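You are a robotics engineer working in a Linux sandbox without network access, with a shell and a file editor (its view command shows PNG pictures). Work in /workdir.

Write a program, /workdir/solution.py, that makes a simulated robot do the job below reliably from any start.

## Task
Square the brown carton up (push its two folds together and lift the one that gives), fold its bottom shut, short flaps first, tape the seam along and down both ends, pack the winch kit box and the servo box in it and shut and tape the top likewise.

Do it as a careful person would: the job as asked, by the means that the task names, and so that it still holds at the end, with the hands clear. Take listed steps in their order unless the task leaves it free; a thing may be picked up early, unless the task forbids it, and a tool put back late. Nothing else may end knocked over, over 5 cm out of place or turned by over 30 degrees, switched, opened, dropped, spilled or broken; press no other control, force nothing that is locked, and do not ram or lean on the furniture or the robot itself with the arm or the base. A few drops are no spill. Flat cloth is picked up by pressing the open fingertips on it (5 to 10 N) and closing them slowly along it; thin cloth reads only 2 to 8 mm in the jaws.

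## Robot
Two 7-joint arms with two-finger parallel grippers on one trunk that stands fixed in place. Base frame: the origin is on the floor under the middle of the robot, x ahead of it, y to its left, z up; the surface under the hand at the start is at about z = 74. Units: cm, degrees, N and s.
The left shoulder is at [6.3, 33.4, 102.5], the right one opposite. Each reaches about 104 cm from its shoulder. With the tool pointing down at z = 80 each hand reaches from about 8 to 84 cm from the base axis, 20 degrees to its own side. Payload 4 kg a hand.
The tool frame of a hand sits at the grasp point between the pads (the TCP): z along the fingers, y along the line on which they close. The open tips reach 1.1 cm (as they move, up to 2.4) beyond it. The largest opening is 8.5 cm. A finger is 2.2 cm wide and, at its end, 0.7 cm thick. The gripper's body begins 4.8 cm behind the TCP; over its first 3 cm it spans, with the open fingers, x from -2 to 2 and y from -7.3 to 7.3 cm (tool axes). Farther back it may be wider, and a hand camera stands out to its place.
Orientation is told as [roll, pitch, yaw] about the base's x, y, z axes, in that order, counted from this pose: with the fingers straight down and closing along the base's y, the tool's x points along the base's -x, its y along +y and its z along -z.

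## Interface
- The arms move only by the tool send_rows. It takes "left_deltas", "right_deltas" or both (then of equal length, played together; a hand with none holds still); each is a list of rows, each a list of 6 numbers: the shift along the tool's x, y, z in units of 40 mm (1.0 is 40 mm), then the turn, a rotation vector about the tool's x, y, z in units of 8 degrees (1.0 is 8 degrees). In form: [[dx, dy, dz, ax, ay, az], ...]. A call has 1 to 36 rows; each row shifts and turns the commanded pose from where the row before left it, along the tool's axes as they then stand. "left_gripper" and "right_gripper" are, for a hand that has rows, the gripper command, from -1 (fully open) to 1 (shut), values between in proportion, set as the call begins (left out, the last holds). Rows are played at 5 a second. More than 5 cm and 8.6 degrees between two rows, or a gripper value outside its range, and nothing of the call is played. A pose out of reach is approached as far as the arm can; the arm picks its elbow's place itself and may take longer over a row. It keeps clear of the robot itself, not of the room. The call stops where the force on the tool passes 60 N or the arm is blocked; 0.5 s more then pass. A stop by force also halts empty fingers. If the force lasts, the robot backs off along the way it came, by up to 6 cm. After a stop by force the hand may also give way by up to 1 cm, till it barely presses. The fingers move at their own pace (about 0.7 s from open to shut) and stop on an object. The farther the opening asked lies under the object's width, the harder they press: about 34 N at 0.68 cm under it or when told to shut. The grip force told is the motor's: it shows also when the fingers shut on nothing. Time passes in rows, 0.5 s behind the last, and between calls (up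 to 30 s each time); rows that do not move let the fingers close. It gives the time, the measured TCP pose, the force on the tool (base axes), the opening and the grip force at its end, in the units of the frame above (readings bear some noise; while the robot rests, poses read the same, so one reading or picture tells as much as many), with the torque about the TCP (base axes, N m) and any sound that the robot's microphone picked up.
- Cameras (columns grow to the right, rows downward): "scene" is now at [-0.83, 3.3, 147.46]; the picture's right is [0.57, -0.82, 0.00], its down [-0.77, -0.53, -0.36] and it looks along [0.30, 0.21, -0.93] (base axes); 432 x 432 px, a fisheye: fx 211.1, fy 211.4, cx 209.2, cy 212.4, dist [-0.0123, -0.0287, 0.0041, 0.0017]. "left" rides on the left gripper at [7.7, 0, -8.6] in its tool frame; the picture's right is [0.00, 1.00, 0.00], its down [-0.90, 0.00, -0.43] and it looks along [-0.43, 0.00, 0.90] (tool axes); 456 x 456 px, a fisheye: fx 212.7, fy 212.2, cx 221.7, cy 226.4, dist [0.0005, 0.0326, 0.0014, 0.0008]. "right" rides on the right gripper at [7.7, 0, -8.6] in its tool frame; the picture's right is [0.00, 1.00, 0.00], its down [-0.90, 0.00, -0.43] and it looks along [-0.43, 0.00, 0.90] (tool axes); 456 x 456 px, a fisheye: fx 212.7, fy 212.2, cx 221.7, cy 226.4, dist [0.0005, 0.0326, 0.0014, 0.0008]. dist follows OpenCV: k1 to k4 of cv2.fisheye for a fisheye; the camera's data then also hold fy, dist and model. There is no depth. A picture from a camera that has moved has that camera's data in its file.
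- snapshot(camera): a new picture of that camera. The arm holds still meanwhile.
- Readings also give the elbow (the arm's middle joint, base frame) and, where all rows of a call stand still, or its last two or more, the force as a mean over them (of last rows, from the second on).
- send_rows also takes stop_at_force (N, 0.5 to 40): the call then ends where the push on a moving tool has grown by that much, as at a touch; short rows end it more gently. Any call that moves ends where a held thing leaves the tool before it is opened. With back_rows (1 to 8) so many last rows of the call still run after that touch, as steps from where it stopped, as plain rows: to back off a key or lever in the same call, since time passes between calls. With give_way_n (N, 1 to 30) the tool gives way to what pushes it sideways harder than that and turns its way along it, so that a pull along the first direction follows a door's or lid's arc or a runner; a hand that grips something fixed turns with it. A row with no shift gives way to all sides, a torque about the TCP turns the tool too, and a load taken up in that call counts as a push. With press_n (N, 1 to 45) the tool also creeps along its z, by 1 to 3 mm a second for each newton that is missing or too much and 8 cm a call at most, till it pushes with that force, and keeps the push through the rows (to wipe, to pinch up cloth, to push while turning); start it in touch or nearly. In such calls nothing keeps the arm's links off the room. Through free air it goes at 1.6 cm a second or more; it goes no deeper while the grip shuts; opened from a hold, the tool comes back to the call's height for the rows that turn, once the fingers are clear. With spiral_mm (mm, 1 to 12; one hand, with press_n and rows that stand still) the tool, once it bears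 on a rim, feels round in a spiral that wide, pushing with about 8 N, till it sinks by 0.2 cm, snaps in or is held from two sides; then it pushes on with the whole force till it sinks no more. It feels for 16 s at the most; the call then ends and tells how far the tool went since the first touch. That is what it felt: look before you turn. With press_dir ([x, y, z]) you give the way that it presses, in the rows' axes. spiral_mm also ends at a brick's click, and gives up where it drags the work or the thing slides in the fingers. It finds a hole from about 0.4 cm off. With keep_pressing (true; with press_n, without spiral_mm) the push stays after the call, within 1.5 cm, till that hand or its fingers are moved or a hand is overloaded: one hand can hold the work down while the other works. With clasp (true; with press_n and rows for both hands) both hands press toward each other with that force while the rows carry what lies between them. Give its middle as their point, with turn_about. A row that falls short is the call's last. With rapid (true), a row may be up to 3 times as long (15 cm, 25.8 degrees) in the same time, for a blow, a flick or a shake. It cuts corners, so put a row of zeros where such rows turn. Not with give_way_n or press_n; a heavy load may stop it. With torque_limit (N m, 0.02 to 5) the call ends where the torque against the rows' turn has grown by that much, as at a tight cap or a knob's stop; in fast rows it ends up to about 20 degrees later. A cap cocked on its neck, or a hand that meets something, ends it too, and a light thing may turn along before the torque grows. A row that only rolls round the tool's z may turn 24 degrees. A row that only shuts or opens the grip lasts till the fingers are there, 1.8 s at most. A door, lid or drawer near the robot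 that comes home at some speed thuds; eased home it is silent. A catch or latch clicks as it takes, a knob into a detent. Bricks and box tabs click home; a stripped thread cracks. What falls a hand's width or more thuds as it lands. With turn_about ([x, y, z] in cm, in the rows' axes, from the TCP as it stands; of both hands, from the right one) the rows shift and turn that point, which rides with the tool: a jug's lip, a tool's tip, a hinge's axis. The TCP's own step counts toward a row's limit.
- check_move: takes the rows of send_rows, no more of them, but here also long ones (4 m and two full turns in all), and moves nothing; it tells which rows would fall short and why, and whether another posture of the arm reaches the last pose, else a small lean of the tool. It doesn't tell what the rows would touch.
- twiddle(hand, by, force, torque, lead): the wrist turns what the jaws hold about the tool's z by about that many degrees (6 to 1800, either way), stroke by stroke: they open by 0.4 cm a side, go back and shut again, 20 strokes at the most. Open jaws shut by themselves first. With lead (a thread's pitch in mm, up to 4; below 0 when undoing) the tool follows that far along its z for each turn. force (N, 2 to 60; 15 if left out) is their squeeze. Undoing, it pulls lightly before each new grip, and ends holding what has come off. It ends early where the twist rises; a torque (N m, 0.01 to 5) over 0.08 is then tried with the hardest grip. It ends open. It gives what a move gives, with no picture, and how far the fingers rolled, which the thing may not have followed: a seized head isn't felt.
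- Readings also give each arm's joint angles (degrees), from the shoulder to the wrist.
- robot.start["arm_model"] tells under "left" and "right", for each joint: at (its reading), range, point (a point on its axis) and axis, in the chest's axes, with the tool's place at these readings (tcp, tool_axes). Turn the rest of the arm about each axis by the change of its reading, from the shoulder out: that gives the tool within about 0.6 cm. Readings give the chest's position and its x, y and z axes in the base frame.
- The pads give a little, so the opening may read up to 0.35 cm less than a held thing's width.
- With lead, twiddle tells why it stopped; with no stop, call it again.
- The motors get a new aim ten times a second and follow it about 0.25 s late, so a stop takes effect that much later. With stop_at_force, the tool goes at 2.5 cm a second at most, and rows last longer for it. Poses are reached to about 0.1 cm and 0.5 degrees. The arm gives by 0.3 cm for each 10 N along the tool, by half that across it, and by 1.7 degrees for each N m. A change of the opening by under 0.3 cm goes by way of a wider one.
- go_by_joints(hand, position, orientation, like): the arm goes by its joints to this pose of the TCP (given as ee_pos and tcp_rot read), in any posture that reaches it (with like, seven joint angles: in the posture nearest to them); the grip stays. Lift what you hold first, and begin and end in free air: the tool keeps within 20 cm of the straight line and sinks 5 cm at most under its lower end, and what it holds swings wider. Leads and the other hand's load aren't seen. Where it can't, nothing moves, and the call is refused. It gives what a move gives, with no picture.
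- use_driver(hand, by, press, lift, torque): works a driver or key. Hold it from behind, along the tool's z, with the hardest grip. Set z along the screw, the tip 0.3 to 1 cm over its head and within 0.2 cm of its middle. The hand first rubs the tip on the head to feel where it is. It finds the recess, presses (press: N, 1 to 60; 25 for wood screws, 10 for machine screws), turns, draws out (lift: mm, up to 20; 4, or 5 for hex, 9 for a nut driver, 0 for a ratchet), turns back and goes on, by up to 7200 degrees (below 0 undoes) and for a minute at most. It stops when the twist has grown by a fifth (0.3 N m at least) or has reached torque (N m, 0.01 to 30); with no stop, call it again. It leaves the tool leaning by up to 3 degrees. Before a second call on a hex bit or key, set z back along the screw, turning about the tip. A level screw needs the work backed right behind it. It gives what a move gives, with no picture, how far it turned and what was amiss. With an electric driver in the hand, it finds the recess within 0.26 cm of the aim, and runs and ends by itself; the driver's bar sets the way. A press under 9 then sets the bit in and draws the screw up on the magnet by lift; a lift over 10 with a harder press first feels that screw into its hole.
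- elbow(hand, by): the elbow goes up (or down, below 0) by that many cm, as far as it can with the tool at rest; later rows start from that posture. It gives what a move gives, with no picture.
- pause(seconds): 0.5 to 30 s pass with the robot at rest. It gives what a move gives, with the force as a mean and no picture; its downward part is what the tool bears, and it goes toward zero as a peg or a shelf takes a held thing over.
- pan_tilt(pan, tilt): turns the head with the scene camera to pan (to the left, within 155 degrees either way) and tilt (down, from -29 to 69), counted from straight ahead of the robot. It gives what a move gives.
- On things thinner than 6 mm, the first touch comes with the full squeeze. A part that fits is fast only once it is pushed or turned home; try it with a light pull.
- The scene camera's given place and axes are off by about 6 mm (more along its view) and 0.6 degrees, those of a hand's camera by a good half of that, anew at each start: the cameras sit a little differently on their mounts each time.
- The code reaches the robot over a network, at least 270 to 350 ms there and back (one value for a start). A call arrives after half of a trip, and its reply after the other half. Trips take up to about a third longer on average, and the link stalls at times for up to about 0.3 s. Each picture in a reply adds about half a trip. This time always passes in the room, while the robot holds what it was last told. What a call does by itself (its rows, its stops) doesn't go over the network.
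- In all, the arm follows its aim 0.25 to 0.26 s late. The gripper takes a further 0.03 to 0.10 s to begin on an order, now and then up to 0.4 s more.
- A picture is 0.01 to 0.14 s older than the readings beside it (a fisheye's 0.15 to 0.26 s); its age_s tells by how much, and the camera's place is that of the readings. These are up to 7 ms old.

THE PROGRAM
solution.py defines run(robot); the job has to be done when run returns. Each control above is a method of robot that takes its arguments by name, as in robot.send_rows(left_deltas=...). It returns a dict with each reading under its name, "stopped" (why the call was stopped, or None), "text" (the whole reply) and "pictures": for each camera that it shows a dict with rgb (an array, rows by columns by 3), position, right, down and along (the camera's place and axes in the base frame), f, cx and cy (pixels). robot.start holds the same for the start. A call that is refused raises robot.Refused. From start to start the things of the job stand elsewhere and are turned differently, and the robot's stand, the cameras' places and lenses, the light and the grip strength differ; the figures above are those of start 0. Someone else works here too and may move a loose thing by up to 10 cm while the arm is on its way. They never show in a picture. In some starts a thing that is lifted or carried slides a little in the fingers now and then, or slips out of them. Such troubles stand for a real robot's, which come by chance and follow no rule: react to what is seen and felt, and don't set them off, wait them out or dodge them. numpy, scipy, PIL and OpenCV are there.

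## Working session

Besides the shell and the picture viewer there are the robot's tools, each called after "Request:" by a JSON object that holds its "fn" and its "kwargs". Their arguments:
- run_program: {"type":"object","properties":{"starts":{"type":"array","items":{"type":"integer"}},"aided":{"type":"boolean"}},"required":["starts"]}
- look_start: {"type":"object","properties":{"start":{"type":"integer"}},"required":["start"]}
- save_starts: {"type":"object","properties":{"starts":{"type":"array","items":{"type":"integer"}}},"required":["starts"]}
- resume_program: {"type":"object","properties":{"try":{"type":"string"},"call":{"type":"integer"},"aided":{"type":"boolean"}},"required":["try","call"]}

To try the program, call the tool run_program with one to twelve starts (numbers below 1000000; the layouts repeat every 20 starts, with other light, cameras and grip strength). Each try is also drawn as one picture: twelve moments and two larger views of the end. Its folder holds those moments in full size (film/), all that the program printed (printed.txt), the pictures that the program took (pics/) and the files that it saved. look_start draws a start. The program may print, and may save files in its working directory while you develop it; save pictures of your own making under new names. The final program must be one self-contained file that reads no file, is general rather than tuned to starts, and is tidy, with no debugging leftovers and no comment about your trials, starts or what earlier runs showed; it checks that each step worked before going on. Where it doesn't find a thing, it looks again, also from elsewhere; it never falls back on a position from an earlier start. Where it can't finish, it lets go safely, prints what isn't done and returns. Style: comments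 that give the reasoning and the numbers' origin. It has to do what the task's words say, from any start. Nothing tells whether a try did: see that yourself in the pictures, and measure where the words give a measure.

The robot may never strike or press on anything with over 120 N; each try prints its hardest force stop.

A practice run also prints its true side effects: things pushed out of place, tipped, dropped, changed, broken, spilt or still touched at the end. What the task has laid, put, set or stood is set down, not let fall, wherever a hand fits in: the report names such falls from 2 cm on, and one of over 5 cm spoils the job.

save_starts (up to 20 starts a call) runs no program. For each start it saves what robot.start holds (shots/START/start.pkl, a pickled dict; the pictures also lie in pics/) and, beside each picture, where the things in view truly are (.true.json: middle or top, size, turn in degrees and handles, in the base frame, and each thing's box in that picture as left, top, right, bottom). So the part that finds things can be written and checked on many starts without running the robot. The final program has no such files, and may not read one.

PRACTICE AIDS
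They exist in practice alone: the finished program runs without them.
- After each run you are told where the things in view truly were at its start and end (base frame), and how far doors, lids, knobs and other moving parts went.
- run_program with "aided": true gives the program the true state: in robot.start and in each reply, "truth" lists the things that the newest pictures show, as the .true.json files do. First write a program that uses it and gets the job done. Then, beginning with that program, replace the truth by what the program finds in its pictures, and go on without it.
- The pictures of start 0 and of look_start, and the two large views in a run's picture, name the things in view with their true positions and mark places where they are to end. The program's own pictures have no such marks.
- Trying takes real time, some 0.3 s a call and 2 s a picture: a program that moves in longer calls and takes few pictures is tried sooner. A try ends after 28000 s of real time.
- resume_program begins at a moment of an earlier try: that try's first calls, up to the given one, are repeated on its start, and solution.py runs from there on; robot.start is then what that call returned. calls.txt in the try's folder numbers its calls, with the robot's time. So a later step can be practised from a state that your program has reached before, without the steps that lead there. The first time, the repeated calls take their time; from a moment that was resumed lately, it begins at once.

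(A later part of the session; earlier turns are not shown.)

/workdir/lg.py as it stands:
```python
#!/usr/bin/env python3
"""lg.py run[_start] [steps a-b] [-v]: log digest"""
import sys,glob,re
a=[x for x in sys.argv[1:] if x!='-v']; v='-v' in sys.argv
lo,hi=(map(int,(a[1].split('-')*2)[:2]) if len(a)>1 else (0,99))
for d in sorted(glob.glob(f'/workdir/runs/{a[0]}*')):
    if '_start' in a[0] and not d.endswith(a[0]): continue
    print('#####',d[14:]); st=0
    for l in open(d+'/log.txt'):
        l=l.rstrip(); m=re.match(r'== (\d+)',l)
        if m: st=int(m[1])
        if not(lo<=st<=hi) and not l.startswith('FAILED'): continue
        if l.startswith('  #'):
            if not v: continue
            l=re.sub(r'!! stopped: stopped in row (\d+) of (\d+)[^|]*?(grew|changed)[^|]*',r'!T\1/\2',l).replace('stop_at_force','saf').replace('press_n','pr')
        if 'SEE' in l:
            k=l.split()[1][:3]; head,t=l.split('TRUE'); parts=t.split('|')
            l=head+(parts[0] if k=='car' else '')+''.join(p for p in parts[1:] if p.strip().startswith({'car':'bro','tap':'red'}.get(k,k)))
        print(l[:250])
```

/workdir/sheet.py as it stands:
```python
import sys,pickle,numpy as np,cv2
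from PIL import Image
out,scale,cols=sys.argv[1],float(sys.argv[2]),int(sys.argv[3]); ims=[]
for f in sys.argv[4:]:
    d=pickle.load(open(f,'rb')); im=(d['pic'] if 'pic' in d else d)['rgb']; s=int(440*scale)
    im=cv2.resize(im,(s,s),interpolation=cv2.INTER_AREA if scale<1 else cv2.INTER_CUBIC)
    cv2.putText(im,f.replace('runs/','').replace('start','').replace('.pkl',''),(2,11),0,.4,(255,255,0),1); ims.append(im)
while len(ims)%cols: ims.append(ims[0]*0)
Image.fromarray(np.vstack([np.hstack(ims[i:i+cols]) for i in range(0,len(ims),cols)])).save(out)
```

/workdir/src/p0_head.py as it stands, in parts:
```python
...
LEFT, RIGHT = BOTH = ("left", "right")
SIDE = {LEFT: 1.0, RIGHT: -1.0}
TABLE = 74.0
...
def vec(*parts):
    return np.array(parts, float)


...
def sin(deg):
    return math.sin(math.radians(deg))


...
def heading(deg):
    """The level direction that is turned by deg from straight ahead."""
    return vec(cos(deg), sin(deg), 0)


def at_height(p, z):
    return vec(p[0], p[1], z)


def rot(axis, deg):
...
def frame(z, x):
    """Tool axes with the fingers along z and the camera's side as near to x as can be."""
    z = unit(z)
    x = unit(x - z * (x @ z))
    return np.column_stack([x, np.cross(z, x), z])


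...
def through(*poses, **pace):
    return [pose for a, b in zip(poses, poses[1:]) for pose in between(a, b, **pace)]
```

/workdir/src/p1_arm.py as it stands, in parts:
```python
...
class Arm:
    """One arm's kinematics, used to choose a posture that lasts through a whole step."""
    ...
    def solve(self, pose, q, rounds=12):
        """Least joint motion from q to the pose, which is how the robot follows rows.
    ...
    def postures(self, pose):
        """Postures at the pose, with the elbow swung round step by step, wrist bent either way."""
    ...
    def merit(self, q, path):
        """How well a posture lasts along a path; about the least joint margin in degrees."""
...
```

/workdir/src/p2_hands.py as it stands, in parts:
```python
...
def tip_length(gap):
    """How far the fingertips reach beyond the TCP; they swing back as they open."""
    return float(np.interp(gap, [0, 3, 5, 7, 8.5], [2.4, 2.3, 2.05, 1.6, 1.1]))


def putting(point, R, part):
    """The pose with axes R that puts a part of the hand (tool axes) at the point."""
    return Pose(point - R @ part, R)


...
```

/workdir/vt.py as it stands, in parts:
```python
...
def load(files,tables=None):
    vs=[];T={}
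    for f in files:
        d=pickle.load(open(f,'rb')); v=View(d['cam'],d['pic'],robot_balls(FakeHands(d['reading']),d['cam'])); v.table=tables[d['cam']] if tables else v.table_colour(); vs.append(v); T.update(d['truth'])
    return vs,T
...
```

```bash
cd /workdir && ls -l --time-style=full-iso runs/055_start12/state*.pkl runs/055_start12/film.png runs/055_start0/film.png runs/055_start4/film.png runs/055_start15/film.png | awk '{print $7,$9}' | cut -c1-8,19-; ./lg.py 055_start0 9 -v | cut -c1-330; ./lg.py 055_start4 9 -v | cut -c1-330;  ./lg.py 055_start15 8 -v | tail -8 | cut -c1-330
```

```text
00:00:00 runs/055_start0/film.png
00:00:00 runs/055_start12/film.png
23:49:56 runs/055_start12/state00.pkl
23:50:45 runs/055_start12/state01.pkl
23:50:57 runs/055_start12/state02.pkl
23:51:44 runs/055_start12/state03.pkl
23:54:31 runs/055_start12/state04.pkl
23:56:11 runs/055_start12/state05.pkl
23:58:04 runs/055_start12/state06.pkl
23:59:05 runs/055_start12/state07.pkl
00:00:04 runs/055_start12/state08.pkl
00:05:29 runs/055_start12/state09.pkl
00:07:37 runs/055_start12/state10.pkl
00:08:21 runs/055_start12/state11.pkl
00:10:48 runs/055_start12/state12.pkl
00:12:31 runs/055_start12/state13.pkl
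00:13:49 runs/055_start12/state14.pkl
00:15:15 runs/055_start12/state15.pkl
00:16:30 runs/055_start12/state16.pkl
00:17:27 runs/055_start12/state17.pkl
00:00:00 runs/055_start15/film.png
00:00:00 runs/055_start4/film.png
##### 055_start0
== 9 turn the carton over call 161 t=364
  #162 372s go_b0  L[43.3,6.7,101.0] F[-0.4,0.6,0.1] g7.0 q[14,25,23,129,-88,77,-28]
  #163 374s send5  L[43.3,6.7,101.0] F[0.2,0.1,-0.3] g5.01 q[14,25,23,130,-89,76,-28] R[49.0,-19.9,100.9] F[0.3,0.8,-1.4] g5.03 q[-35,46,-30,90,-41,82,-51]
  #164 look backB=90 backW=92 frontB=90 leftB=94 leftW=88 rightB=93 rightW=88 | bro [47.8, -14.2, 86.6] y13 t90
  SEE#166 carton 45.89,-6.58,9.1 q0.92 t0.3   backB=90 backW=92 frontB=90 leftB=94 leftW=88 rightW=88  bro [47.8, -14.2, 86.6] y13 t90 
  #167 378s send7  L[43.2,6.6,84.7] F[-0.6,-0.1,-0.2] g5.01 q[10,54,18,132,-101,83,2] R[48.8,-20.1,84.8] F[-0.2,-0.9,0.3] g5.03 q[-33,63,-25,92,-38,70,-38]
  #168 381s send13 saf=2.5 L[44.1,3.3,84.8] F[-0.3,-0.7,-0.5] g5.01 q[14,54,16,130,-107,81,0] R[48.0,-16.7,84.8] F[-0.5,-0.2,0.2] g5.03 q[-31,62,-27,95,-40,65,-37] !! stopped in row 11 (left hand): the force on the tool changed by as much as was aske
  #169 383s send4 clasp=True pr=8 L[44.3,3.2,84.8] F[-1.6,7.2,1.7] g5.03 q[14,54,16,130,-106,80,-2] R[48.1,-16.8,84.8] F[0.8,-7.1,1.6] g5.06 q[-31,62,-27,96,-40,65,-37]
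  #170 391s send36 clasp=True pr=8 L[44.4,2.9,93.0] F[-2.8,7.5,0.2] g5.03 q[22,51,31,122,-95,100,130] R[48.5,-17.0,93.0] F[2.2,-6.7,-1.4] g4.76 q[-43,77,-64,83,-10,73,74]
  #171 395s send18 clasp=True pr=8 L[44.1,2.7,82.8] F[-3.5,8.0,2.7] g5.09 q[26,61,30,129,-110,94,177] R[48.2,-17.3,82.8] F[3.3,-8.4,0.1] g4.76 q[-49,85,-66,94,7,53,104]
  #172 397s send5  L[43.5,5.3,82.8] F[-1.2,-0.6,0.1] g4.98 q[32,67,45,131,-109,109,175] R[48.5,-19.7,82.6] F[-0.1,0.4,-0.5] g5.05 q[-51,85,-66,92,7,57,105]
  #173 398s send9  L[43.1,7.4,82.8] F[-0.4,-0.8,-0.3] g4.98 q[33,72,52,132,-107,118,176] R[49.0,-22.7,82.7] F[0.1,0.4,0.0] g5.05 q[-53,85,-66,88,8,62,106] !! left hand out of reach, approached as far as the arm can: row 1 (row 1: joint 6, 7 at its en
FAILED turn the carton over Trouble('the left hand fell 22 cm short')
  #174 look backB=90 backW=92 frontB=90 leftB=92 leftW=88 rightW=88 | bro [47.6, -14.7, 79.2] y-169 t90
backB=90 backW=92 frontB=90 leftB=92 leftW=88 rightB=93 rightW=88 | bro [47.6, -14.7, 79.2] y-169 t90 | red [54.7, -36.5, 76.9] y-15 t0 | win [68.1, 20.4, 76.2] y-49 t0 | ser [49.6, 26.9, 75.8] y-49 t0
##### 055_start4
== 9 turn the carton over call 185 t=497
  #186 503s go_b0  R[39.9,-26.8,101.0] F[-0.5,-0.1,1.4] g6.02 q[-38,37,-14,103,-42,91,-35]
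  #187 519s go_b0  L[34.6,-0.0,101.0] F[-0.4,0.8,0.3] g7.04 q[-39,44,-76,141,45,-21,-164]
  #188 520s send1  L[34.8,-0.2,101.0] F[-0.3,-0.2,-0.2] g5.04 q[-39,44,-76,141,45,-21,-164] R[39.9,-26.9,101.0] F[0.1,1.3,0.1] g5.06 q[-39,37,-14,103,-42,91,-35]
  #189 look backB=90 backW=91 frontB=90 leftB=92 leftW=89 rightB=95 rightW=89 | bro [38.8, -21.4, 86.6] y12 t90
  SEE#191 carton 37.18,-13.71,11.2 q0.94 t0.3   backB=90 backW=91 frontB=90 leftB=92 leftW=89 rightW=89  bro [38.8, -21.4, 86.6] y12 t90 
  #192 525s send7  L[34.6,-0.0,84.6] F[0.5,0.4,-0.5] g5.04 q[-19,69,-42,144,42,-45,-131] R[39.8,-26.9,84.7] F[-0.8,1.0,0.2] g5.06 q[-37,57,-11,105,-40,75,-21]
  #193 528s send13 saf=2.5 L[35.3,-3.5,84.9] F[0.6,1.0,0.6] g5.04 q[-13,69,-44,141,37,-46,-131] R[39.3,-23.5,84.9] F[0.2,0.0,0.5] g5.06 q[-35,56,-13,109,-43,71,-20] !! stopped in row 11 (left hand): the force on the tool changed by as much as was ask
  #194 530s send4 clasp=True pr=8 L[35.3,-3.6,84.8] F[-1.5,9.5,1.9] g5.08 q[-13,69,-44,141,36,-47,-131] R[39.3,-23.5,84.9] F[0.3,-8.3,0.8] g5.08 q[-35,56,-13,109,-43,71,-20]
  #195 533s send36 clasp=True pr=8 L[35.2,-3.6,93.3] F[-0.5,7.7,-1.2] g5.08 q[-13,51,-52,145,28,-46,-131] R[39.2,-23.6,93.2] F[1.3,-7.1,-0.5] g5.08 q[-41,44,-17,115,-46,73,-10] !! left hand out of reach, approached as far as the arm can: row 11 (row 
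  #196 537s send18 clasp=True pr=8 L[28.4,-6.1,98.7] F[-4.3,11.3,-2.4] g5.28 q[-21,45,-68,141,40,-26,-117] R[31.8,-24.0,98.2] F[4.0,-11.2,1.2] g5.25 q[-46,37,-26,116,-34,81,14]
  #197 539s send5  L[28.5,-5.5,98.9] F[-0.9,4.2,0.0] g5.12 q[-22,45,-68,142,40,-27,-116] R[31.6,-24.5,98.3] F[-0.1,-4.4,-0.5] g5.14 q[-46,37,-25,115,-33,82,14] !! stopped in row 3 (right hand): the held thing left the tool; the commanded pose is now 
  #198 541s send5  L[27.8,-3.4,98.8] F[0.0,0.6,0.0] g4.92 q[-27,46,-71,144,43,-24,-116] R[32.4,-26.8,98.2] F[0.7,-0.4,0.5] g4.97 q[-48,38,-24,112,-32,84,14]
  #199 542s send4  L[27.5,-1.2,98.7] F[-0.1,0.2,-1.3] g4.92 q[-35,52,-78,145,37,-17,-107] R[33.0,-29.7,98.2] F[-0.7,0.1,-0.1] g5.01 q[-50,40,-23,108,-29,88,14] !! left hand out of reach, approached as far as the arm can: row 1 (row 1: joint 4 at its 
FAILED turn the carton over Trouble('the left hand fell 6 cm short')
  #200 look backB=90 backW=91 frontB=90 leftW=89 rightW=89 | bro [29.4, -22.8, 85.4] y102 t91
backB=90 backW=91 frontB=90 leftB=92 leftW=89 rightB=95 rightW=89 | bro [29.4, -22.8, 85.4] y102 t91 | red [40.3, -51.6, 76.9] y0 t0 | win [34.7, 18.0, 76.2] y-5 t0 | ser [48.0, 15.9, 75.8] y-21 t0
  #197 475s send18  R[17.4,-19.8,119.0] F[0.1,0.3,-5.3] g2.2 q[-71,34,-50,138,-46,101,0]
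  #198 476s send3  L[37.4,-9.1,94.0] F[-0.3,0.3,0.7] g7.05 q[-6,61,-93,113,-99,-51,145] !! stopped in row 3 (left hand): the held thing left the tool; the commanded pose is now the measured one
  #199 478s send3  L[37.5,-9.1,96.8] F[0.2,0.4,0.7] g7.05 q[-8,59,-96,111,-102,-53,148]
  #200 479s send5  L[36.2,-3.2,105.0] F[-0.5,-0.2,0.6] g7.05 q[-19,55,-110,110,-116,-61,157]
  #201 484s go_b0  L[50.3,-1.0,106.6] F[-0.2,-0.1,0.1] g7.05 q[-24,50,-100,115,-84,-52,148] !! the left upper arm leant on something, up to 59 N | hardest press of base, trunk or arm so far: 52 N | stopped (left hand): the arm was blocked (upper arm 
FAILED tape the bottom Trouble('stopped (left hand): the arm was blocked (upper arm on something outside); the commanded pose is now the measured one')
  #202 look backB=90 backW=91 frontB=90 leftW=89 rightW=89 | bro [40.0, -22.0, 86.6] y11 t90
backB=90 backW=91 frontB=90 leftB=96 leftW=89 rightB=90 rightW=89 | bro [40.0, -22.0, 86.6] y11 t90 | red [21.0, -18.3, 115.9] y12 t90 | win [32.1, 20.0, 76.2] y12 t0 | ser [49.6, 16.1, 75.8] y142 t0
```

```bash
cd /workdir && grep -h "go_b" runs/055_start12/log.txt | cut -c1-120; ./lg.py 055_start12 8-9 -v | grep -v "look\|SEE" | cut -c1-210
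```

```text
  #2 15s go_b0  L[40.0,26.0,106.0] F[-0.2,-0.4,-0.1] g8.53 q[-39,8,-45,99,-6,74,-94] 
  #3 27s go_b0  R[40.0,-48.0,106.0] F[-0.4,0.0,0.6] g8.52 q[-61,17,-38,89,-1,82,-66] 
  #24 61s go_b0  L[43.1,7.0,93.4] F[-0.5,0.1,-0.3] g0.01 q[37,24,7,98,-9,56,-116] 
  #58 138s go_b0  R[43.3,-31.2,101.0] F[0.3,-0.2,0.3] g4.52 q[-67,50,-53,100,-26,74,121] 
  #59 146s go_b0  L[42.6,3.0,101.0] F[-0.3,-0.2,-0.3] g0.01 q[-8,29,-13,121,101,-64,-34] 
  #71 182s go_b0  L[43.0,10.0,108.0] F[0.0,0.1,0.2] g4.96 q[-17,13,-26,101,142,-66,97] 
  #76 204s go_b0  L[42.5,2.3,108.1] F[0.3,0.4,0.4] g4.96 q[-17,35,-81,85,-154,-71,26] 
  #86 240s go_b0  L[43.0,10.0,108.0] F[0.2,1.2,-0.4] g0.02 q[-29,15,-42,101,147,-63,92] 
  #105 275s go_b0  L[40.3,-1.4,107.8] F[0.1,0.2,0.6] g0.02 q[26,9,-7,98,155,-54,57] 
  #118 301s go_b0  R[44.0,-51.8,93.6] F[0.6,0.3,0.2] g0.03 q[-42,37,-37,86,28,81,14] 
  #131 340s go_b0  L[33.8,1.0,105.5] F[-0.1,0.2,0.7] g0.02 q[-9,34,-99,104,-127,-75,113] 
  #159 422s go_b0  L[43.0,10.0,108.0] F[0.1,-0.7,0.6] g7.04 q[-23,14,-34,101,144,-65,95] 
  #171 465s go_b0  L[40.6,-1.3,101.0] F[-0.8,-0.6,0.4] g7.04 q[8,23,-4,132,-102,59,-26] 
  #183 504s go_b0  L[43.0,9.9,108.0] F[-0.4,0.7,0.4] g5.05 q[43,14,48,103,-52,79,-70] 
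  #184 514s go_b0  R[43.0,-38.0,108.0] F[0.0,-0.4,0.5] g5.04 q[-72,34,-63,87,-10,85,-78] 
  #189 522s go_b0  L[41.2,-5.2,103.7] F[0.0,-1.0,-0.2] g5.05 q[17,19,-29,94,-7,49,-141] 
  #201 549s go_b0  L[43.5,32.0,92.1] F[0.3,0.5,0.3] g0.0 q[-34,25,-48,109,23,56,-56] 
  #222 602s go_b0  L[52.8,14.4,91.5] F[-0.5,-0.2,-0.5] g6.72 q[-13,52,-70,84,49,78,38] 
  #295 752s go_b0  R[44.1,-51.5,93.6] F[0.5,0.6,-0.6] g0.0 q[-48,41,-50,86,35,85,6] 
  #308 783s go_b0  L[33.2,2.0,98.3] F[0.0,-0.4,0.0] g0.0 q[-6,42,-98,115,63,72,-79] 
  #335 857s go_b0  L[43.0,10.1,108.0] F[0.8,0.2,-0.9] g7.05 q[-30,16,-44,100,-32,63,-88] 
##### 055_start12
== 8 tape the bottom call 117 t=293
  #118 301s go_b0  R[44.0,-51.8,93.6] F[0.6,0.3,0.2] g0.03 q[-42,37,-37,86,28,81,14]
  #119 302s send1  R[44.0,-51.8,93.7] F[-0.2,-0.8,0.7] g5.98 q[-42,37,-37,86,28,81,14]
  #122 304s send3  R[44.2,-51.6,82.6] F[0.9,-0.1,0.1] g5.98 q[-39,46,-33,93,33,68,7]
  #123 307s send11 saf=5 R[43.8,-51.4,77.4] F[-0.2,0.3,0.1] g5.98 q[-38,50,-31,96,36,60,4]
  #124 309s send1  R[43.7,-51.4,77.5] F[0.0,-0.2,-0.1] g2.22 q[-38,50,-30,96,36,60,4]
  #125 311s send5  R[44.0,-51.4,79.6] F[0.8,0.2,-3.6] g2.22 q[-38,48,-31,95,35,64,5]
  #126 314s send9  R[35.9,-48.4,102.1] F[-0.6,0.1,-4.4] g2.22 q[-49,21,-41,94,20,87,18]
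  #129 322s send32  R[50.6,-13.6,124.8] F[0.0,0.6,-4.2] g2.22 q[-37,49,-48,88,-70,91,-60]
  #130 324s send5  R[61.6,-11.6,119.8] F[-0.9,0.3,-3.9] g2.22 q[-25,63,-43,63,-66,92,-68]
  #131 340s go_b0  L[33.8,1.0,105.5] F[-0.1,0.2,0.7] g0.02 q[-9,34,-99,104,-127,-75,113]
  #132 341s send1  L[33.8,1.1,105.4] F[0.5,-0.3,-0.6] g8.08 q[-9,35,-99,104,-128,-75,113]
  #133 343s send7  L[37.4,-16.5,99.4] F[-0.4,0.4,-0.4] g8.08 q[26,48,-75,81,-115,-77,110]
  #134 347s send15 saf=14 L[37.4,-16.8,94.0] F[0.3,-1.2,9.8] g8.14 q[27,51,-71,86,-111,-71,106]
  #135 349s send4 pr=14 keep_pressing=True L[37.4,-16.8,93.6] F[-1.3,-0.8,10.1] g8.21 q[27,52,-71,87,-111,-71,106]
  #136 351s send9  R[61.1,-11.6,104.9] F[-0.6,-0.4,-3.3] g2.22 q[-23,76,-39,64,-61,94,-55]
  #137 354s send14 saf=3 R[58.9,-12.1,104.8] F[0.5,0.0,-4.6] g2.22 q[-26,74,-39,70,-60,93,-51] !! stopped in row 10 (right hand): the force on the tool changed by as much as was asked; the commanded pose now li
  #138 356s send4 pr=6 R[58.9,-12.3,104.8] F[4.6,1.0,-3.1] g2.22 q[-26,74,-39,70,-60,92,-51]
  #139 360s send16 pr=6 R[58.5,-12.3,110.9] F[5.0,1.6,-0.6] g2.22 q[-27,68,-40,72,-63,92,-55] !! heard: rip, rip, rip
  #140 363s send9 pr=7 R[57.0,-12.6,111.8] F[1.0,0.1,1.9] g2.22 q[-28,66,-41,76,-63,92,-56]
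  #141 365s send8 pr=8 R[51.8,-13.8,111.9] F[0.4,0.9,4.2] g2.22 q[-33,62,-41,88,-63,91,-48] !! heard: rip, rip
  #142 366s send1  L[37.5,-16.7,93.0] F[1.5,-0.8,10.3] g8.73 q[27,52,-71,87,-110,-70,105]
  #143 367s send4  L[37.5,-16.6,93.6] F[-0.9,-0.4,1.6] g8.53 q[27,51,-71,87,-111,-71,105] !! stopped in row 3 (left hand): the held thing left the tool; the commanded pose is now the measured one
  #144 369s send4  L[37.6,-16.8,98.1] F[0.3,-0.3,-1.1] g8.53 q[27,49,-73,82,-115,-75,110]
  #145 373s send15  L[42.1,-9.0,94.8] F[-0.5,-0.7,0.2] g7.02 q[-8,64,-94,106,-102,-54,155]
  #146 375s send7 pr=12 keep_pressing=True L[42.2,-9.1,93.8] F[0.8,-0.5,11.5] g7.15 q[-8,64,-92,107,-100,-52,153]
  #147 378s send10 pr=9 R[45.6,-15.0,112.1] F[1.3,-0.4,9.3] g2.22 q[-38,59,-43,98,-59,91,-33] !! heard: rip
  #148 383s send18 pr=9 R[33.6,-17.8,111.8] F[-0.1,-0.6,6.5] g2.22 q[-49,54,-44,116,-51,90,-14] !! heard: rip, rip, rip
  #149 385s send9 pr=10 R[27.9,-18.9,110.7] F[0.3,0.0,5.3] g2.22 q[-54,54,-45,123,-45,88,0] !! heard: rip
  #150 388s send10 pr=10 R[22.1,-20.2,108.5] F[-0.1,-0.2,2.1] g2.22 q[-60,55,-46,129,-36,84,14] !! heard: rip
  #151 392s send13  R[19.9,-20.7,105.9] F[-0.2,0.3,-3.9] g2.22 q[-61,59,-43,132,-32,81,18]
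  #152 393s send4 pr=6 R[20.4,-20.5,105.9] F[-3.2,-0.3,-4.1] g2.22 q[-60,59,-43,132,-33,81,17]
  #153 396s send12 pr=6 R[20.6,-20.4,101.7] F[-4.5,-1.9,-3.2] g2.22 q[-58,66,-39,130,-29,77,20] !! heard: rip
  #154 398s send4 pr=5 R[21.7,-20.3,102.6] F[-1.4,-0.5,-4.1] g2.22 q[-57,64,-39,129,-32,79,17] !! heard: snap
  #155 403s send19  R[22.3,-20.2,119.0] F[-0.8,0.5,-3.9] g2.22 q[-64,37,-48,129,-49,101,-4]
  #156 404s send3  L[42.1,-9.0,94.2] F[-1.0,0.1,1.3] g7.04 q[-8,64,-92,107,-101,-52,154] !! stopped in row 3 (left hand): the held thing left the tool; the commanded pose is now the measured one
  #157 406s send3  L[42.2,-9.2,96.8] F[0.9,-0.4,0.4] g7.04 q[-8,62,-95,104,-105,-55,156]
  #158 408s send5  L[40.8,-3.0,104.8] F[-0.2,-0.6,-0.3] g7.04 q[-19,57,-108,104,-117,-63,163]
  #159 422s go_b0  L[43.0,10.0,108.0] F[0.1,-0.7,0.6] g7.04 q[-23,14,-34,101,144,-65,95]
  #160 423s send1  L[43.0,10.0,108.0] F[0.2,-0.2,-0.1] g7.04 q[-23,14,-34,101,144,-65,95]
  #161 431s send36  R[35.8,-31.7,104.4] F[0.6,0.3,-4.6] g2.22 q[-28,16,-36,94,4,89,-17]
  #162 435s send15  R[43.9,-51.5,80.4] F[-0.5,0.1,-3.9] g2.22 q[-35,46,-26,95,30,62,9]
  #163 436s send3 saf=4 R[43.9,-51.5,79.1] F[0.0,0.6,-3.8] g2.22 q[-35,47,-25,95,31,61,8]
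  #164 440s send16 saf=3 R[43.9,-51.6,77.6] F[-0.7,0.0,-2.2] g2.22 q[-34,49,-24,96,31,58,8] !! stopped in row 12 (right hand): the force on the tool changed by as much as was asked; the commanded pose now lies 
  #165 441s send1  R[43.9,-51.5,77.6] F[0.2,-0.2,-1.2] g6.06 q[-34,49,-24,96,31,58,8]
  #166 443s send7  R[43.8,-51.5,96.0] F[-0.3,0.2,-0.9] g6.06 q[-38,33,-30,84,23,83,18]
  #167 447s send15  L[43.1,10.0,108.0] F[0.0,-0.1,-0.1] g7.04 q[-23,14,-34,100,144,-65,94] R[42.9,-38.0,108.1] F[-0.8,-0.2,-0.3] g6.06 q[-43,21,-13,88,-29,93,-56]
== 9 turn the carton over call 170 t=447
  #171 465s go_b0  L[40.6,-1.3,101.0] F[-0.8,-0.6,0.4] g7.04 q[8,23,-4,132,-102,59,-26]
  #172 466s send4  L[40.7,-1.3,101.1] F[0.0,0.7,-0.2] g5.05 q[8,23,-4,132,-102,58,-26] R[46.0,-28.2,101.0] F[-0.4,0.3,0.1] g5.03 q[-40,44,-21,90,-39,92,-44]
  #176 471s send7  L[40.8,-1.5,84.7] F[-0.1,-0.7,0.4] g5.05 q[11,54,-1,134,-116,70,8] R[45.8,-28.1,84.6] F[0.7,0.1,0.0] g5.03 q[-38,61,-17,92,-37,78,-31]
  #177 474s send13 saf=2.5 L[41.4,-4.7,84.8] F[0.1,-0.1,0.0] g5.05 q[15,53,-3,131,-121,68,5] R[45.6,-24.7,84.8] F[0.7,0.4,0.4] g5.03 q[-36,60,-19,96,-39,74,-31] !! stopped in row 11 (left hand): the force on th
  #178 475s send4 clasp=True pr=8 L[41.5,-4.8,84.8] F[-1.8,7.3,-1.2] g5.05 q[15,53,-3,131,-121,67,5] R[45.6,-24.7,84.8] F[1.0,-7.0,0.5] g5.07 q[-36,60,-19,96,-39,74,-31]
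  #179 483s send36 clasp=True pr=8 L[41.6,-4.2,92.9] F[-1.3,8.2,-1.4] g5.07 q[32,51,29,126,-105,96,129] R[45.6,-24.0,93.0] F[2.2,-8.4,-0.8] g5.07 q[-50,74,-58,85,-12,80,80]
  #180 488s send18 clasp=True pr=8 L[41.3,-4.0,82.8] F[-1.4,8.3,2.6] g5.07 q[39,61,30,132,-122,95,173] R[45.3,-24.0,82.8] F[0.5,-9.4,3.2] g5.07 q[-57,82,-62,95,4,60,111]
  #181 490s send5  L[40.3,-1.5,82.8] F[-0.7,0.7,-0.4] g5.05 q[39,64,35,135,-118,101,175] R[45.7,-26.4,82.6] F[-0.3,0.4,0.2] g5.04 q[-58,83,-62,92,4,64,112]
  #182 492s send9  L[39.9,1.4,104.9] F[-0.3,-0.1,0.7] g5.05 q[54,24,61,133,-94,85,142] R[46.3,-29.3,105.0] F[0.3,0.6,-0.1] g5.04 q[-62,62,-74,85,-9,81,100]
  #183 504s go_b0  L[43.0,9.9,108.0] F[-0.4,0.7,0.4] g5.05 q[43,14,48,103,-52,79,-70]
  #184 514s go_b0  R[43.0,-38.0,108.0] F[0.0,-0.4,0.5] g5.04 q[-72,34,-63,87,-10,85,-78]
  #185 515s send1  L[42.9,10.1,108.0] F[-0.4,0.3,0.7] g5.05 q[44,13,48,103,-51,78,-71] R[43.0,-38.0,108.0] F[0.0,0.4,-0.2] g5.04 q[-71,34,-63,86,-9,86,-78]
```

```bash
cd /workdir && cat dry.py
python3 sheet.py tmp/a.png 1 2 runs/055_start15/v202_s08_scene.pkl runs/055_start12/v344_s17_scene.pkl runs/055_start12/v345_s17_left.pkl runs/055_start12/v346_s17_right.pkl
```

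```text
"""dry run: kinematics only"""
import sys,glob,pickle,re,numpy as np
src=''.join(open(f).read() for f in sorted(glob.glob('/workdir/src/p[0-9]*.py')))
src=src.replace('raise Trouble(f"the {hand} hand cannot reach','print("   UNREACHABLE",f"the {hand} hand cannot reach').replace(') from None',')').replace('raise Trouble(','str(')
exec(compile(src,'sol','exec'))
sys.path.insert(0,'/workdir/dev'); from lay import truth
class Fake:
    class Refused(Exception): pass
    def __init__(s,start):
        s.start=start; s.r=dict(start); s.arm={h:Arm(start,h) for h in BOTH}; s.r['stopped']=None; s.r['text']=''; s.t=0; s.worst={}; s.ev=[]
        s.q={h:vec(*start[h+'_joint angles']) for h in BOTH}; s.P={h:s.arm[h].forward(s.q[h])[0] for h in BOTH}
    def out(s):
        for h in BOTH:
            s.r[h+'_ee_pos']=s.P[h].p.tolist(); s.r[h+'_tcp_rot']=Rotation.from_matrix(s.P[h].R@DOWN).as_euler('xyz',degrees=True).tolist(); s.r[h+'_joint angles']=s.q[h].tolist(); s.r[h+'_wrist_force']=[0,0,0]
        return dict(s.r)
    def send_rows(s,**k):
        for h in BOTH:
            for row in k.get(h+'_deltas',[]):
                row=np.array(row); assert np.linalg.norm(row[:3])<1.25 and np.linalg.norm(row[3:])<1.075,row
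                p,R=s.P[h]; s.P[h]=Pose(p+R@row[:3]*4,R@Rotation.from_rotvec(row[3:]*8,degrees=True).as_matrix())
                res=s.arm[h].solve(s.P[h],s.q[h],30)
                if res: s.q[h]=res[0]; m=s.arm[h].merit(res[0],[s.P[h]])
                else: m=-99
                if m<s.worst.get(h,(99,))[0]: s.worst[h]=(round(m),np.round(s.q[h]).astype(int).tolist())
        s.t+=1+.2*max(len(k.get(h+'_deltas',[])) for h in BOTH); return s.out()
    def go_by_joints(s,hand,position,orientation,like):
        d=np.abs(vec(*like)-s.q[hand]).max(); s.t+=d/20+1; s.ev.append(f"{hand[0]}{d:.0f}"+('FLIP' if like[5]*s.q[hand][5]<0 else ''))
        s.q[hand]=vec(*like); s.P[hand]=Pose(vec(*position),Rotation.from_euler('xyz',orientation,degrees=True).as_matrix()@DOWN); return s.out()
    def pan_tilt(s,**k): return s.out()
def dry(n):
    T=truth(n); start=pickle.load(open(f'/workdir/shots/{n}/start.pkl','rb')); f=Fake(start); f.out(); f.start=f.r
    t=T['brown carton inside']; ef=heading(t['yaw']+90); c=vec(*t['top'])+ef*4.5-np.cross(Z,ef)*7.5
    tp=lambda t:Place(*t['centre'][:2],t['yaw'])
    known={'carton':Place(c[0],c[1],t['yaw']),'tape gun':tp(T['red tape gun']) if 'red tape gun' in T else Place(50,-42,-10),'winch kit box':tp(T['winch kit box']),'servo box':tp(T['servo box'])}
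    edge={4:18,10:18,18:18,5:23,9:23,14:23,15:23,8:23,1:28,3:28,6:28,7:28,11:28,12:28,16:28,17:28}.get(n,33)
    job=Job.__new__(Job)
    class E:
        def __init__(s,*a): pass
        def look(s,*a): return s
        def align_scene(s,*a): pass
        def table_edge(s): return edge+1.5
    globals()['Eyes']=E; job.__init__(f); job.find=lambda shape,guess,least,sight=None: guess or known[shape.name]
    job.free_spot=lambda box,zone: Place(job.bench.x-5+10*(box is SERVO),job.bench.y+36,0)
    out=[]
    for i,(name,step) in enumerate(job.steps()):
        f.worst={}; f.ev=[]; step(); bad={h[0]:w for h,w in f.worst.items() if w[0]<8}
        if bad or f.ev: out.append(f"{i}:{','.join(f.ev)}{bad or ''}".replace(' ',''))
    return f"{n} {job.bench.x:.0f},{job.bench.y:.0f} t={f.t:.0f} "+' '.join(out)
if __name__=='__main__':
    from multiprocessing import Pool
    with Pool() as p:
        for l in p.imap(dry,[int(a) for a in sys.argv[1:]] or range(20)): print(l)
```

View /workdir/tmp/a.png

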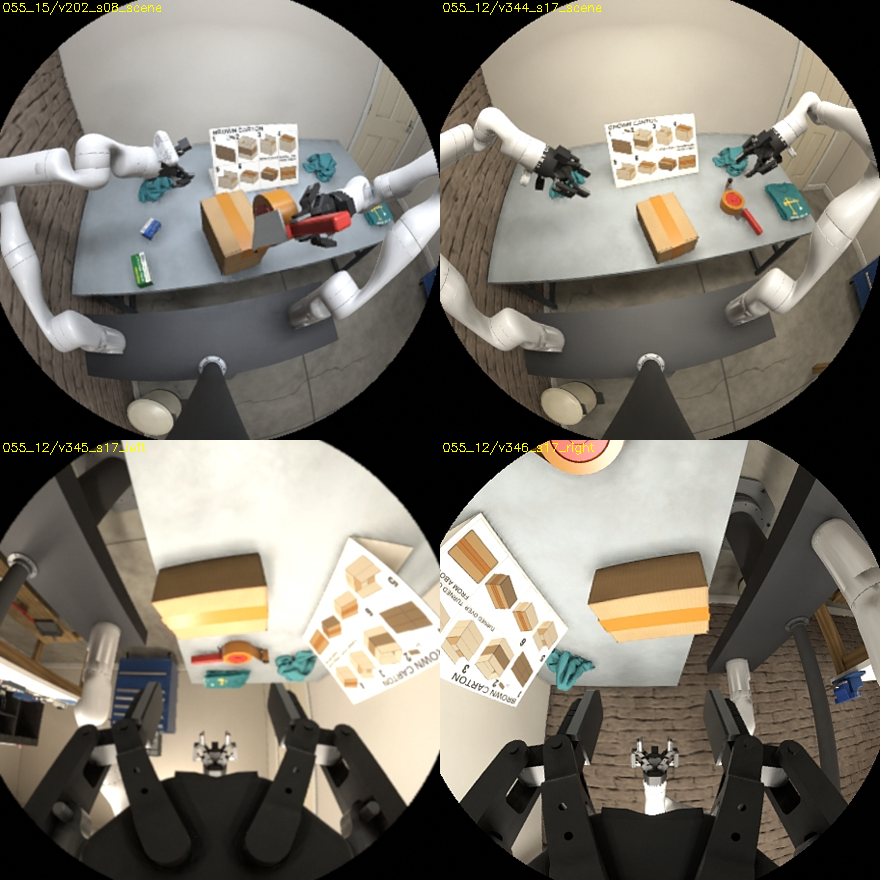

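```bash
cd /workdir && cat > tmp/c1.py <<'E'
import sys,glob,pickle,itertools,numpy as np
exec(''.join(open(f).read() for f in sorted(glob.glob('/workdir/src/p[0-5]*.py'))))
start=pickle.load(open('/workdir/shots/12/start.pkl','rb')); arm={h:Arm(start,h) for h in BOTH}
def cp(middle,axis,hand,half,roll,lift,sway):
    out=axis*SIDE[hand]; R=rot(axis,roll)@frame(-out,Z)
    slant=(lift*Z+sway*np.cross(axis,Z))@R[:,0]
    return putting(middle+out*(half+1.1*abs(sin(slant))),R@rot(Y,-slant),Z*tip_length(5))
def best(hand,path):
    a=arm[hand]; qs=[q for q in a.postures(path[0]) if q[5]>0][::2]
    ms=[a.merit(q,path) for q in qs]
    if not ms: return -99,0,None
    i=int(np.argmax(ms)); return ms[i],sum(m>=12 for m in ms),qs[i]
def path(kind,hand,b,r0,d,lift,sway):
    if kind=='up':
        s=vec(b[0],b[1],TABLE+8.5); e=vec(b[0],-14,TABLE+14); half=11.3; y0=y1=0; ang=-d*90
    else:
        s=vec(b[0],b[1],TABLE+10); e=vec(max(b[0],41),b[1],TABLE+8); half=7.85; y0=12; y1=0; ang=-d*180
    st=[(at_height(s,TABLE+27),y0,r0,3),(s,y0,r0,3),(s,y0,r0,0)]
    m=at_height(e,TABLE+17)
    st+=[(m,y1,r,0) for r in np.linspace(r0,r0+ang,1+abs(ang)//22)]+[(e,y1,r0+ang,0),(e,y1,r0+ang,3),(at_height(e,TABLE+27),y1,r0+ang,4)]
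    P=[cp(p,heading(90+y),hand,half+c,r,lift,sway) for p,y,r,c in st]
    return P[:1]+through(*P,step=10,turn=24)
def job(a):
    kind,hand,r0,d,lift,sway=a
    bs=[(37,-6),(37,-14),(46,-14)] if kind=='up' else [(37,-12),(46,-14)]
    r=[best(hand,path(kind,hand,b,r0,d,lift,sway)) for b in bs]
    return a,[(round(max(m,-99)),n) for m,n,q in r],None if r[0][2] is None else np.round(r[0][2]).astype(int).tolist()
if __name__=='__main__':
    from multiprocessing import Pool
    J=[('up',h,r0,d,35,sw) for h in BOTH for r0,d in ((-45,-1),(45,1),(135,-1),(225,1)) for sw in (0,15)]
    J+=[('over',h,r0,d,35,sw) for h in BOTH for d in (1,-1) for r0 in (-30,0,30,150,180,210) for sw in ((0,20) if h==LEFT else (0,))]
    with Pool() as p:
        for r in p.imap(job,J):
            if min(m for m,n in r[1])>3: print(r)
E
time python3 tmp/c1.py
```

```text
(('up', 'right', -45, -1, 35, 0), [(8, np.int64(0)), (9, np.int64(0)), (10, np.int64(0))], [-93, 70, -92, 138, -4, 27, 134])
(('up', 'right', 45, 1, 35, 0), [(10, np.int64(0)), (8, np.int64(0)), (21, np.int64(1))], [-54, 49, -49, 105, -29, 79, 81])
(('up', 'right', 45, 1, 35, 15), [(15, np.int64(1)), (8, np.int64(0)), (10, np.int64(0))], [-48, 47, -49, 98, -23, 84, 74])
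(('up', 'right', 135, -1, 35, 0), [(8, np.int64(0)), (14, np.int64(4)), (18, np.int64(3))], [-89, 73, -93, 135, 4, 27, -55])
(('up', 'right', 135, -1, 35, 15), [(16, np.int64(2)), (17, np.int64(3)), (11, np.int64(0))], [-79, 56, -63, 129, -41, 49, 2])
(('up', 'right', 225, 1, 35, 0), [(14, np.int64(3)), (13, np.int64(1)), (19, np.int64(2))], [-45, 42, -32, 105, -37, 86, -89])
(('up', 'right', 225, 1, 35, 15), [(19, np.int64(4)), (19, np.int64(2)), (16, np.int64(1))], [-39, 40, -32, 98, -31, 90, -95])
(('over', 'left', 210, 1, 35, 0), [(5, np.int64(0)), (14, np.int64(2))], [-7, 21, -18, 127, -76, 60, -71])
(('over', 'left', 210, 1, 35, 20), [(11, np.int64(0)), (21, np.int64(2))], [17, 18, 7, 119, -66, 68, -85])
(('over', 'left', 30, -1, 35, 0), [(5, np.int64(0)), (14, np.int64(1))], [7, 20, 0, 128, -78, 66, 111])
(('over', 'left', 30, -1, 35, 20), [(12, np.int64(0)), (21, np.int64(3))], [-4, 19, -19, 118, -62, 60, 91])
(('over', 'right', 150, 1, 35, 0), [(13, np.int64(2)), (19, np.int64(2))], [-63, 33, -43, 117, -42, 69, -13])
(('over', 'right', 180, 1, 35, 0), [(13, np.int64(2)), (22, np.int64(3))], [-53, 33, -44, 103, -28, 77, -56])
(('over', 'right', 210, 1, 35, 0), [(12, np.int64(1)), (11, np.int64(0))], [-29, 40, -16, 91, -34, 98, -73])
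(('over', 'right', -30, -1, 35, 0), [(13, np.int64(3)), (22, np.int64(3))], [-79, 69, -93, 116, 8, 51, 110])
(('over', 'right', 0, -1, 35, 0), [(13, np.int64(3)), (22, np.int64(5))], [-67, 63, -91, 103, 10, 69, 80])
(('over', 'right', 30, -1, 35, 0), [(13, np.int64(3)), (19, np.int64(3))], [-56, 71, -86, 90, 7, 84, 57])
real	0m26.674s
user	0m50.755s
sys	0m0.241s
```

```bash
cd /workdir && cat > tmp/c2.py <<'E'
exec(open('/workdir/tmp/c1.py').read().split('def job')[0])
def trace(hand,q,P):
    a=arm[hand]; out=[]
    for p in P:
        r=a.solve(p,q)
        if not r: out.append('X'); break
        q=r[0]; out.append(np.r_[q,r[1][3]])
    return out
def lim(hand,P):
    m,n,q=best(hand,P)
    if q is None: return 'none'
    t=[x for x in trace(hand,q,P) if not isinstance(x,str)]; t=np.array(t)
    return f"m{max(m,-99):.0f} n{n} min{t.min(0).round().astype(int).tolist()} max{t.max(0).round().astype(int).tolist()}".replace(', ',',')
if __name__=='__main__':
  for r0,d in ((-45,-1),(45,1),(135,-1),(225,1),(0,-1),(180,-1),(90,1),(270,1)):
    for b in ((37,-6),(46,-14)): print('up',r0,d,b,lim(LEFT,path('up',LEFT,b,r0,d,35,15)))
E
time python3 tmp/c2.py
```

```text
up -45 -1 (37, -6) m-46 n0 min[-37,36,-106,102,-148,-60,-180,25,43,97] max[-17,98,-19,142,-82,65,-104,42,57,137]
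up -45 -1 (46, -14) m-40 n0 min[-38,54,-102,83,-152,-70,-166,32,52,99] max[-25,96,-44,126,-90,36,-114,44,56,128]
up 45 1 (37, -6) m-62 n0 min[-46,57,-83,102,-1,-43,39,30,50,108] max[-27,84,-46,142,67,61,89,42,61,126]
up 45 1 (46, -14) m-39 n0 min[-37,51,-100,83,26,-40,16,31,50,96] max[-25,100,-44,126,92,69,59,44,56,129]
up 135 -1 (37, -6) m2 n0 min[-16,32,-26,103,-115,40,-97,28,33,116] max[1,71,1,143,-51,82,73,45,44,138]
up 135 -1 (46, -14) m18 n2 min[-5,36,-11,84,-106,49,-100,31,31,119] max[5,67,-6,127,-55,89,55,45,36,137]
up 225 1 (37, -6) m2 n0 min[-6,30,-10,104,-115,50,-85,26,28,123] max[12,61,5,143,-53,93,68,43,36,139]
up 225 1 (46, -14) m18 n2 min[-11,36,-15,84,-105,52,-99,30,28,122] max[10,62,1,127,-58,91,51,43,39,137]
up 0 -1 (37, -6) m-0 n0 min[-18,15,-28,104,-87,39,69,16,35,117] max[-5,70,-14,132,-53,78,175,45,44,143]
up 0 -1 (46, -14) m18 n3 min[-8,24,-14,85,-84,44,60,23,32,117] max[4,69,-8,115,-56,90,157,45,38,141]
up 180 -1 (37, -6) m13 n2 min[-15,14,-22,104,-87,42,-110,16,34,118] max[-1,69,-9,132,-55,81,-5,45,42,143]
up 180 -1 (46, -14) m25 n3 min[-9,25,-17,85,-82,42,-121,23,32,117] max[2,70,-12,115,-54,89,-24,45,39,141]
up 90 1 (37, -6) m13 n1 min[-6,14,0,105,-93,53,77,16,27,114] max[17,74,8,132,-66,103,162,46,37,143]
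up 90 1 (46, -14) m25 n2 min[-10,26,-25,85,-72,39,58,24,33,112] max[1,77,-13,114,-53,86,143,47,39,141]
up 270 1 (37, -6) m13 n1 min[-7,14,-2,105,-93,51,-104,16,27,114] max[15,74,6,132,-65,101,-18,46,38,143]
up 270 1 (46, -14) m23 n2 min[-3,24,-8,85,-79,49,-119,23,29,113] max[10,76,-2,115,-60,94,-33,47,35,141]
real	0m6.325s
user	0m6.293s
sys	0m0.128s
```

```bash
cd /workdir && cat > tmp/c3.py <<'E'
exec(open('/workdir/tmp/c2.py').read().split('if __name__')[0])
for r0,sw in ((0,0),(-20,15),(180,0),(160,0),(160,15),(145,15)):
    for b in ((37,-6),(37,-14),(46,-14)): print('up R',r0,sw,b,lim(RIGHT,path('up',RIGHT,b,r0,-1,35,sw)))
for r0,d,sw in ((210,1,20),(210,1,30),(225,1,20),(225,1,30),(240,1,25)):
    for b in ((37,-12),(37,-14),(46,-14)): print('over L',r0,sw,b,lim(LEFT,path('over',LEFT,b,r0,d,35,sw)))
for r0,d,sw in ((180,1,0),(180,1,10),(165,1,10),(195,1,10)):
    for b in ((37,-12),(37,-14),(46,-14)): print('over R',r0,sw,b,lim(RIGHT,path('over',RIGHT,b,r0,d,35,sw)))
E
time python3 tmp/c3.py
```

```text
up R 0 0 (37, -6) m18 n6 min[-77,54,-90,101,-30,26,43,12,-72,110] max[-63,80,-44,127,15,77,92,23,-66,128]
up R 0 0 (37, -14) m24 n6 min[-84,53,-84,101,-32,40,46,8,-72,111] max[-62,79,-41,121,13,79,102,24,-66,128]
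up R 0 0 (46, -14) m25 n5 min[-65,45,-60,84,-44,47,49,18,-66,114] max[-46,74,-30,106,-8,89,118,32,-60,133]
up R -20 15 (37, -6) m12 n0 min[-87,65,-99,89,-14,17,45,7,-74,106] max[-57,86,-54,133,35,94,99,28,-67,121]
up R -20 15 (37, -14) m17 n3 min[-92,53,-83,90,-24,33,60,4,-74,112] max[-49,77,-37,126,7,99,131,31,-62,128]
up R -20 15 (46, -14) m13 n2 min[-79,68,-93,70,-15,41,41,13,-74,104] max[-47,89,-55,112,27,101,107,34,-63,119]
up R 180 0 (37, -6) m18 n6 min[-77,52,-88,101,-31,25,-135,12,-72,111] max[-62,79,-42,127,12,78,-84,23,-65,129]
up R 180 0 (37, -14) m24 n6 min[-82,46,-75,101,-37,40,-127,9,-70,114] max[-58,74,-33,121,2,84,-67,25,-62,132]
up R 180 0 (46, -14) m25 n5 min[-65,45,-60,84,-44,47,-131,18,-66,114] max[-46,74,-29,105,-9,89,-62,32,-60,133]
up R 160 0 (37, -6) m8 n0 min[-86,73,-108,98,-7,17,-146,8,-75,102] max[-68,92,-67,137,59,79,-104,21,-72,115]
up R 160 0 (37, -14) m16 n6 min[-91,40,-71,99,-35,29,-107,5,-70,118] max[-51,69,-26,129,-12,95,-31,30,-60,135]
up R 160 0 (46, -14) m24 n4 min[-79,59,-84,82,-28,33,-128,12,-72,111] max[-51,79,-45,115,12,91,-61,30,-64,125]
up R 160 15 (37, -6) m12 n0 min[-87,67,-100,89,-13,18,-136,7,-75,105] max[-58,87,-56,133,38,93,-84,27,-67,120]
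up R 160 15 (37, -14) m17 n3 min[-92,53,-83,90,-24,33,-120,4,-74,113] max[-49,77,-37,126,7,99,-49,31,-62,128]
up R 160 15 (46, -14) m15 n1 min[-79,65,-90,70,-18,39,-136,13,-74,106] max[-46,86,-51,112,22,102,-68,34,-62,121]
up R 145 15 (37, -6) m13 n3 min[-86,47,-83,89,-22,18,-106,8,-74,104] max[-46,89,-35,132,0,99,-26,32,-59,131]
up R 145 15 (37, -14) m16 n2 min[-93,47,-78,89,-22,36,-106,3,-75,107] max[-46,85,-34,126,1,100,-24,32,-58,132]
up R 145 15 (46, -14) m12 n0 min[-80,54,-80,69,-22,40,-116,12,-74,104] max[-40,88,-38,112,3,105,-33,36,-58,128]
over L 210 20 (37, -12) m11 n0 min[0,18,-10,92,-110,49,-85,19,25,120] max[17,65,7,134,-54,88,114,44,33,142]
over L 210 20 (37, -14) m12 n0 min[4,18,-12,91,-114,47,-86,19,24,120] max[20,65,6,133,-56,88,114,44,31,142]
over L 210 20 (46, -14) m21 n2 min[-5,28,-22,79,-108,43,-93,25,28,118] max[11,69,-3,124,-48,84,101,45,37,140]
over L 210 30 (37, -12) m13 n1 min[-1,18,-10,82,-106,50,-92,18,24,118] max[20,68,8,132,-48,92,105,45,34,143]
over L 210 30 (37, -14) m14 n1 min[2,18,-12,81,-110,48,-93,19,23,118] max[22,68,8,131,-50,92,105,45,33,142]
over L 210 30 (46, -14) m23 n2 min[-7,28,-23,67,-103,44,-99,26,26,115] max[14,73,-1,122,-40,90,92,46,38,140]
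over L 225 20 (37, -12) m12 n0 min[-11,27,-30,91,-113,38,-93,25,31,119] max[5,67,-10,133,-47,79,92,44,41,140]
over L 225 20 (37, -14) m12 n1 min[-8,27,-32,90,-117,36,-94,25,30,119] max[7,67,-11,133,-49,79,93,44,39,140]
over L 225 20 (46, -14) m21 n2 min[-2,35,-16,78,-108,46,-100,30,27,119] max[14,67,0,124,-53,87,91,45,35,137]
over L 225 30 (37, -12) m13 n2 min[-4,27,-15,81,-108,47,-99,25,26,118] max[15,68,2,132,-46,89,89,45,36,140]
over L 225 30 (37, -14) m14 n2 min[-10,27,-32,79,-114,37,-103,25,28,116] max[11,72,-9,131,-39,82,82,45,40,140]
over L 225 30 (46, -14) m18 n2 min[5,36,-5,67,-106,55,-104,30,22,117] max[23,70,13,123,-53,99,88,45,30,136]
over L 240 25 (37, -12) m12 n0 min[-8,34,-22,84,-110,42,-103,29,28,118] max[10,68,-6,133,-48,89,82,45,39,137]
over L 240 25 (37, -14) m13 n1 min[-4,35,-23,83,-114,40,-104,30,27,118] max[12,68,-7,132,-51,89,82,45,36,137]
over L 240 25 (46, -14) m20 n2 min[1,37,-11,71,-108,49,-108,31,24,117] max[17,70,3,124,-55,97,78,45,33,136]
over R 180 0 (37, -12) m13 n2 min[-76,33,-97,98,-41,25,-56,15,-74,104] max[-46,89,-37,132,34,77,76,29,-52,138]
over R 180 0 (37, -14) m15 n5 min[-75,29,-77,97,-58,36,-46,13,-69,114] max[-38,75,-20,130,5,85,106,30,-47,139]
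over R 180 0 (46, -14) m22 n3 min[-64,37,-63,85,-63,41,-50,18,-65,116] max[-27,72,-13,123,-8,90,116,35,-46,136]
over R 180 10 (37, -12) m17 n5 min[-74,28,-80,94,-57,33,-47,14,-69,113] max[-36,76,-21,128,7,83,102,32,-46,140]
over R 180 10 (37, -14) m19 n5 min[-76,29,-80,92,-53,36,-46,13,-70,113] max[-38,76,-20,126,9,85,102,31,-47,139]
over R 180 10 (46, -14) m25 n3 min[-65,37,-66,81,-58,41,-50,18,-66,114] max[-27,74,-13,118,-4,90,112,35,-46,136]
over R 165 10 (37, -12) m17 n2 min[-81,31,-94,93,-49,26,-32,11,-73,109] max[-49,82,-33,128,28,74,98,30,-51,139]
over R 165 10 (37, -14) m19 n4 min[-83,30,-87,92,-53,28,-27,9,-73,113] max[-46,77,-24,126,14,80,113,30,-49,139]
over R 165 10 (46, -14) m25 n3 min[-70,35,-62,81,-63,33,-29,15,-67,117] max[-29,70,-8,119,-18,89,142,36,-46,137]
over R 195 10 (37, -12) m17 n3 min[-68,34,-84,93,-49,40,-67,19,-71,109] max[-34,82,-26,128,17,87,78,33,-48,138]
over R 195 10 (37, -14) m18 n4 min[-67,33,-72,91,-54,48,-61,18,-68,113] max[-30,76,-17,127,5,92,92,33,-46,138]
over R 195 10 (46, -14) m17 n2 min[-56,38,-58,76,-59,54,-66,22,-64,115] max[-21,74,-9,119,-6,100,101,38,-45,136]
real	0m17.841s
user	0m17.715s
sys	0m0.153s
```

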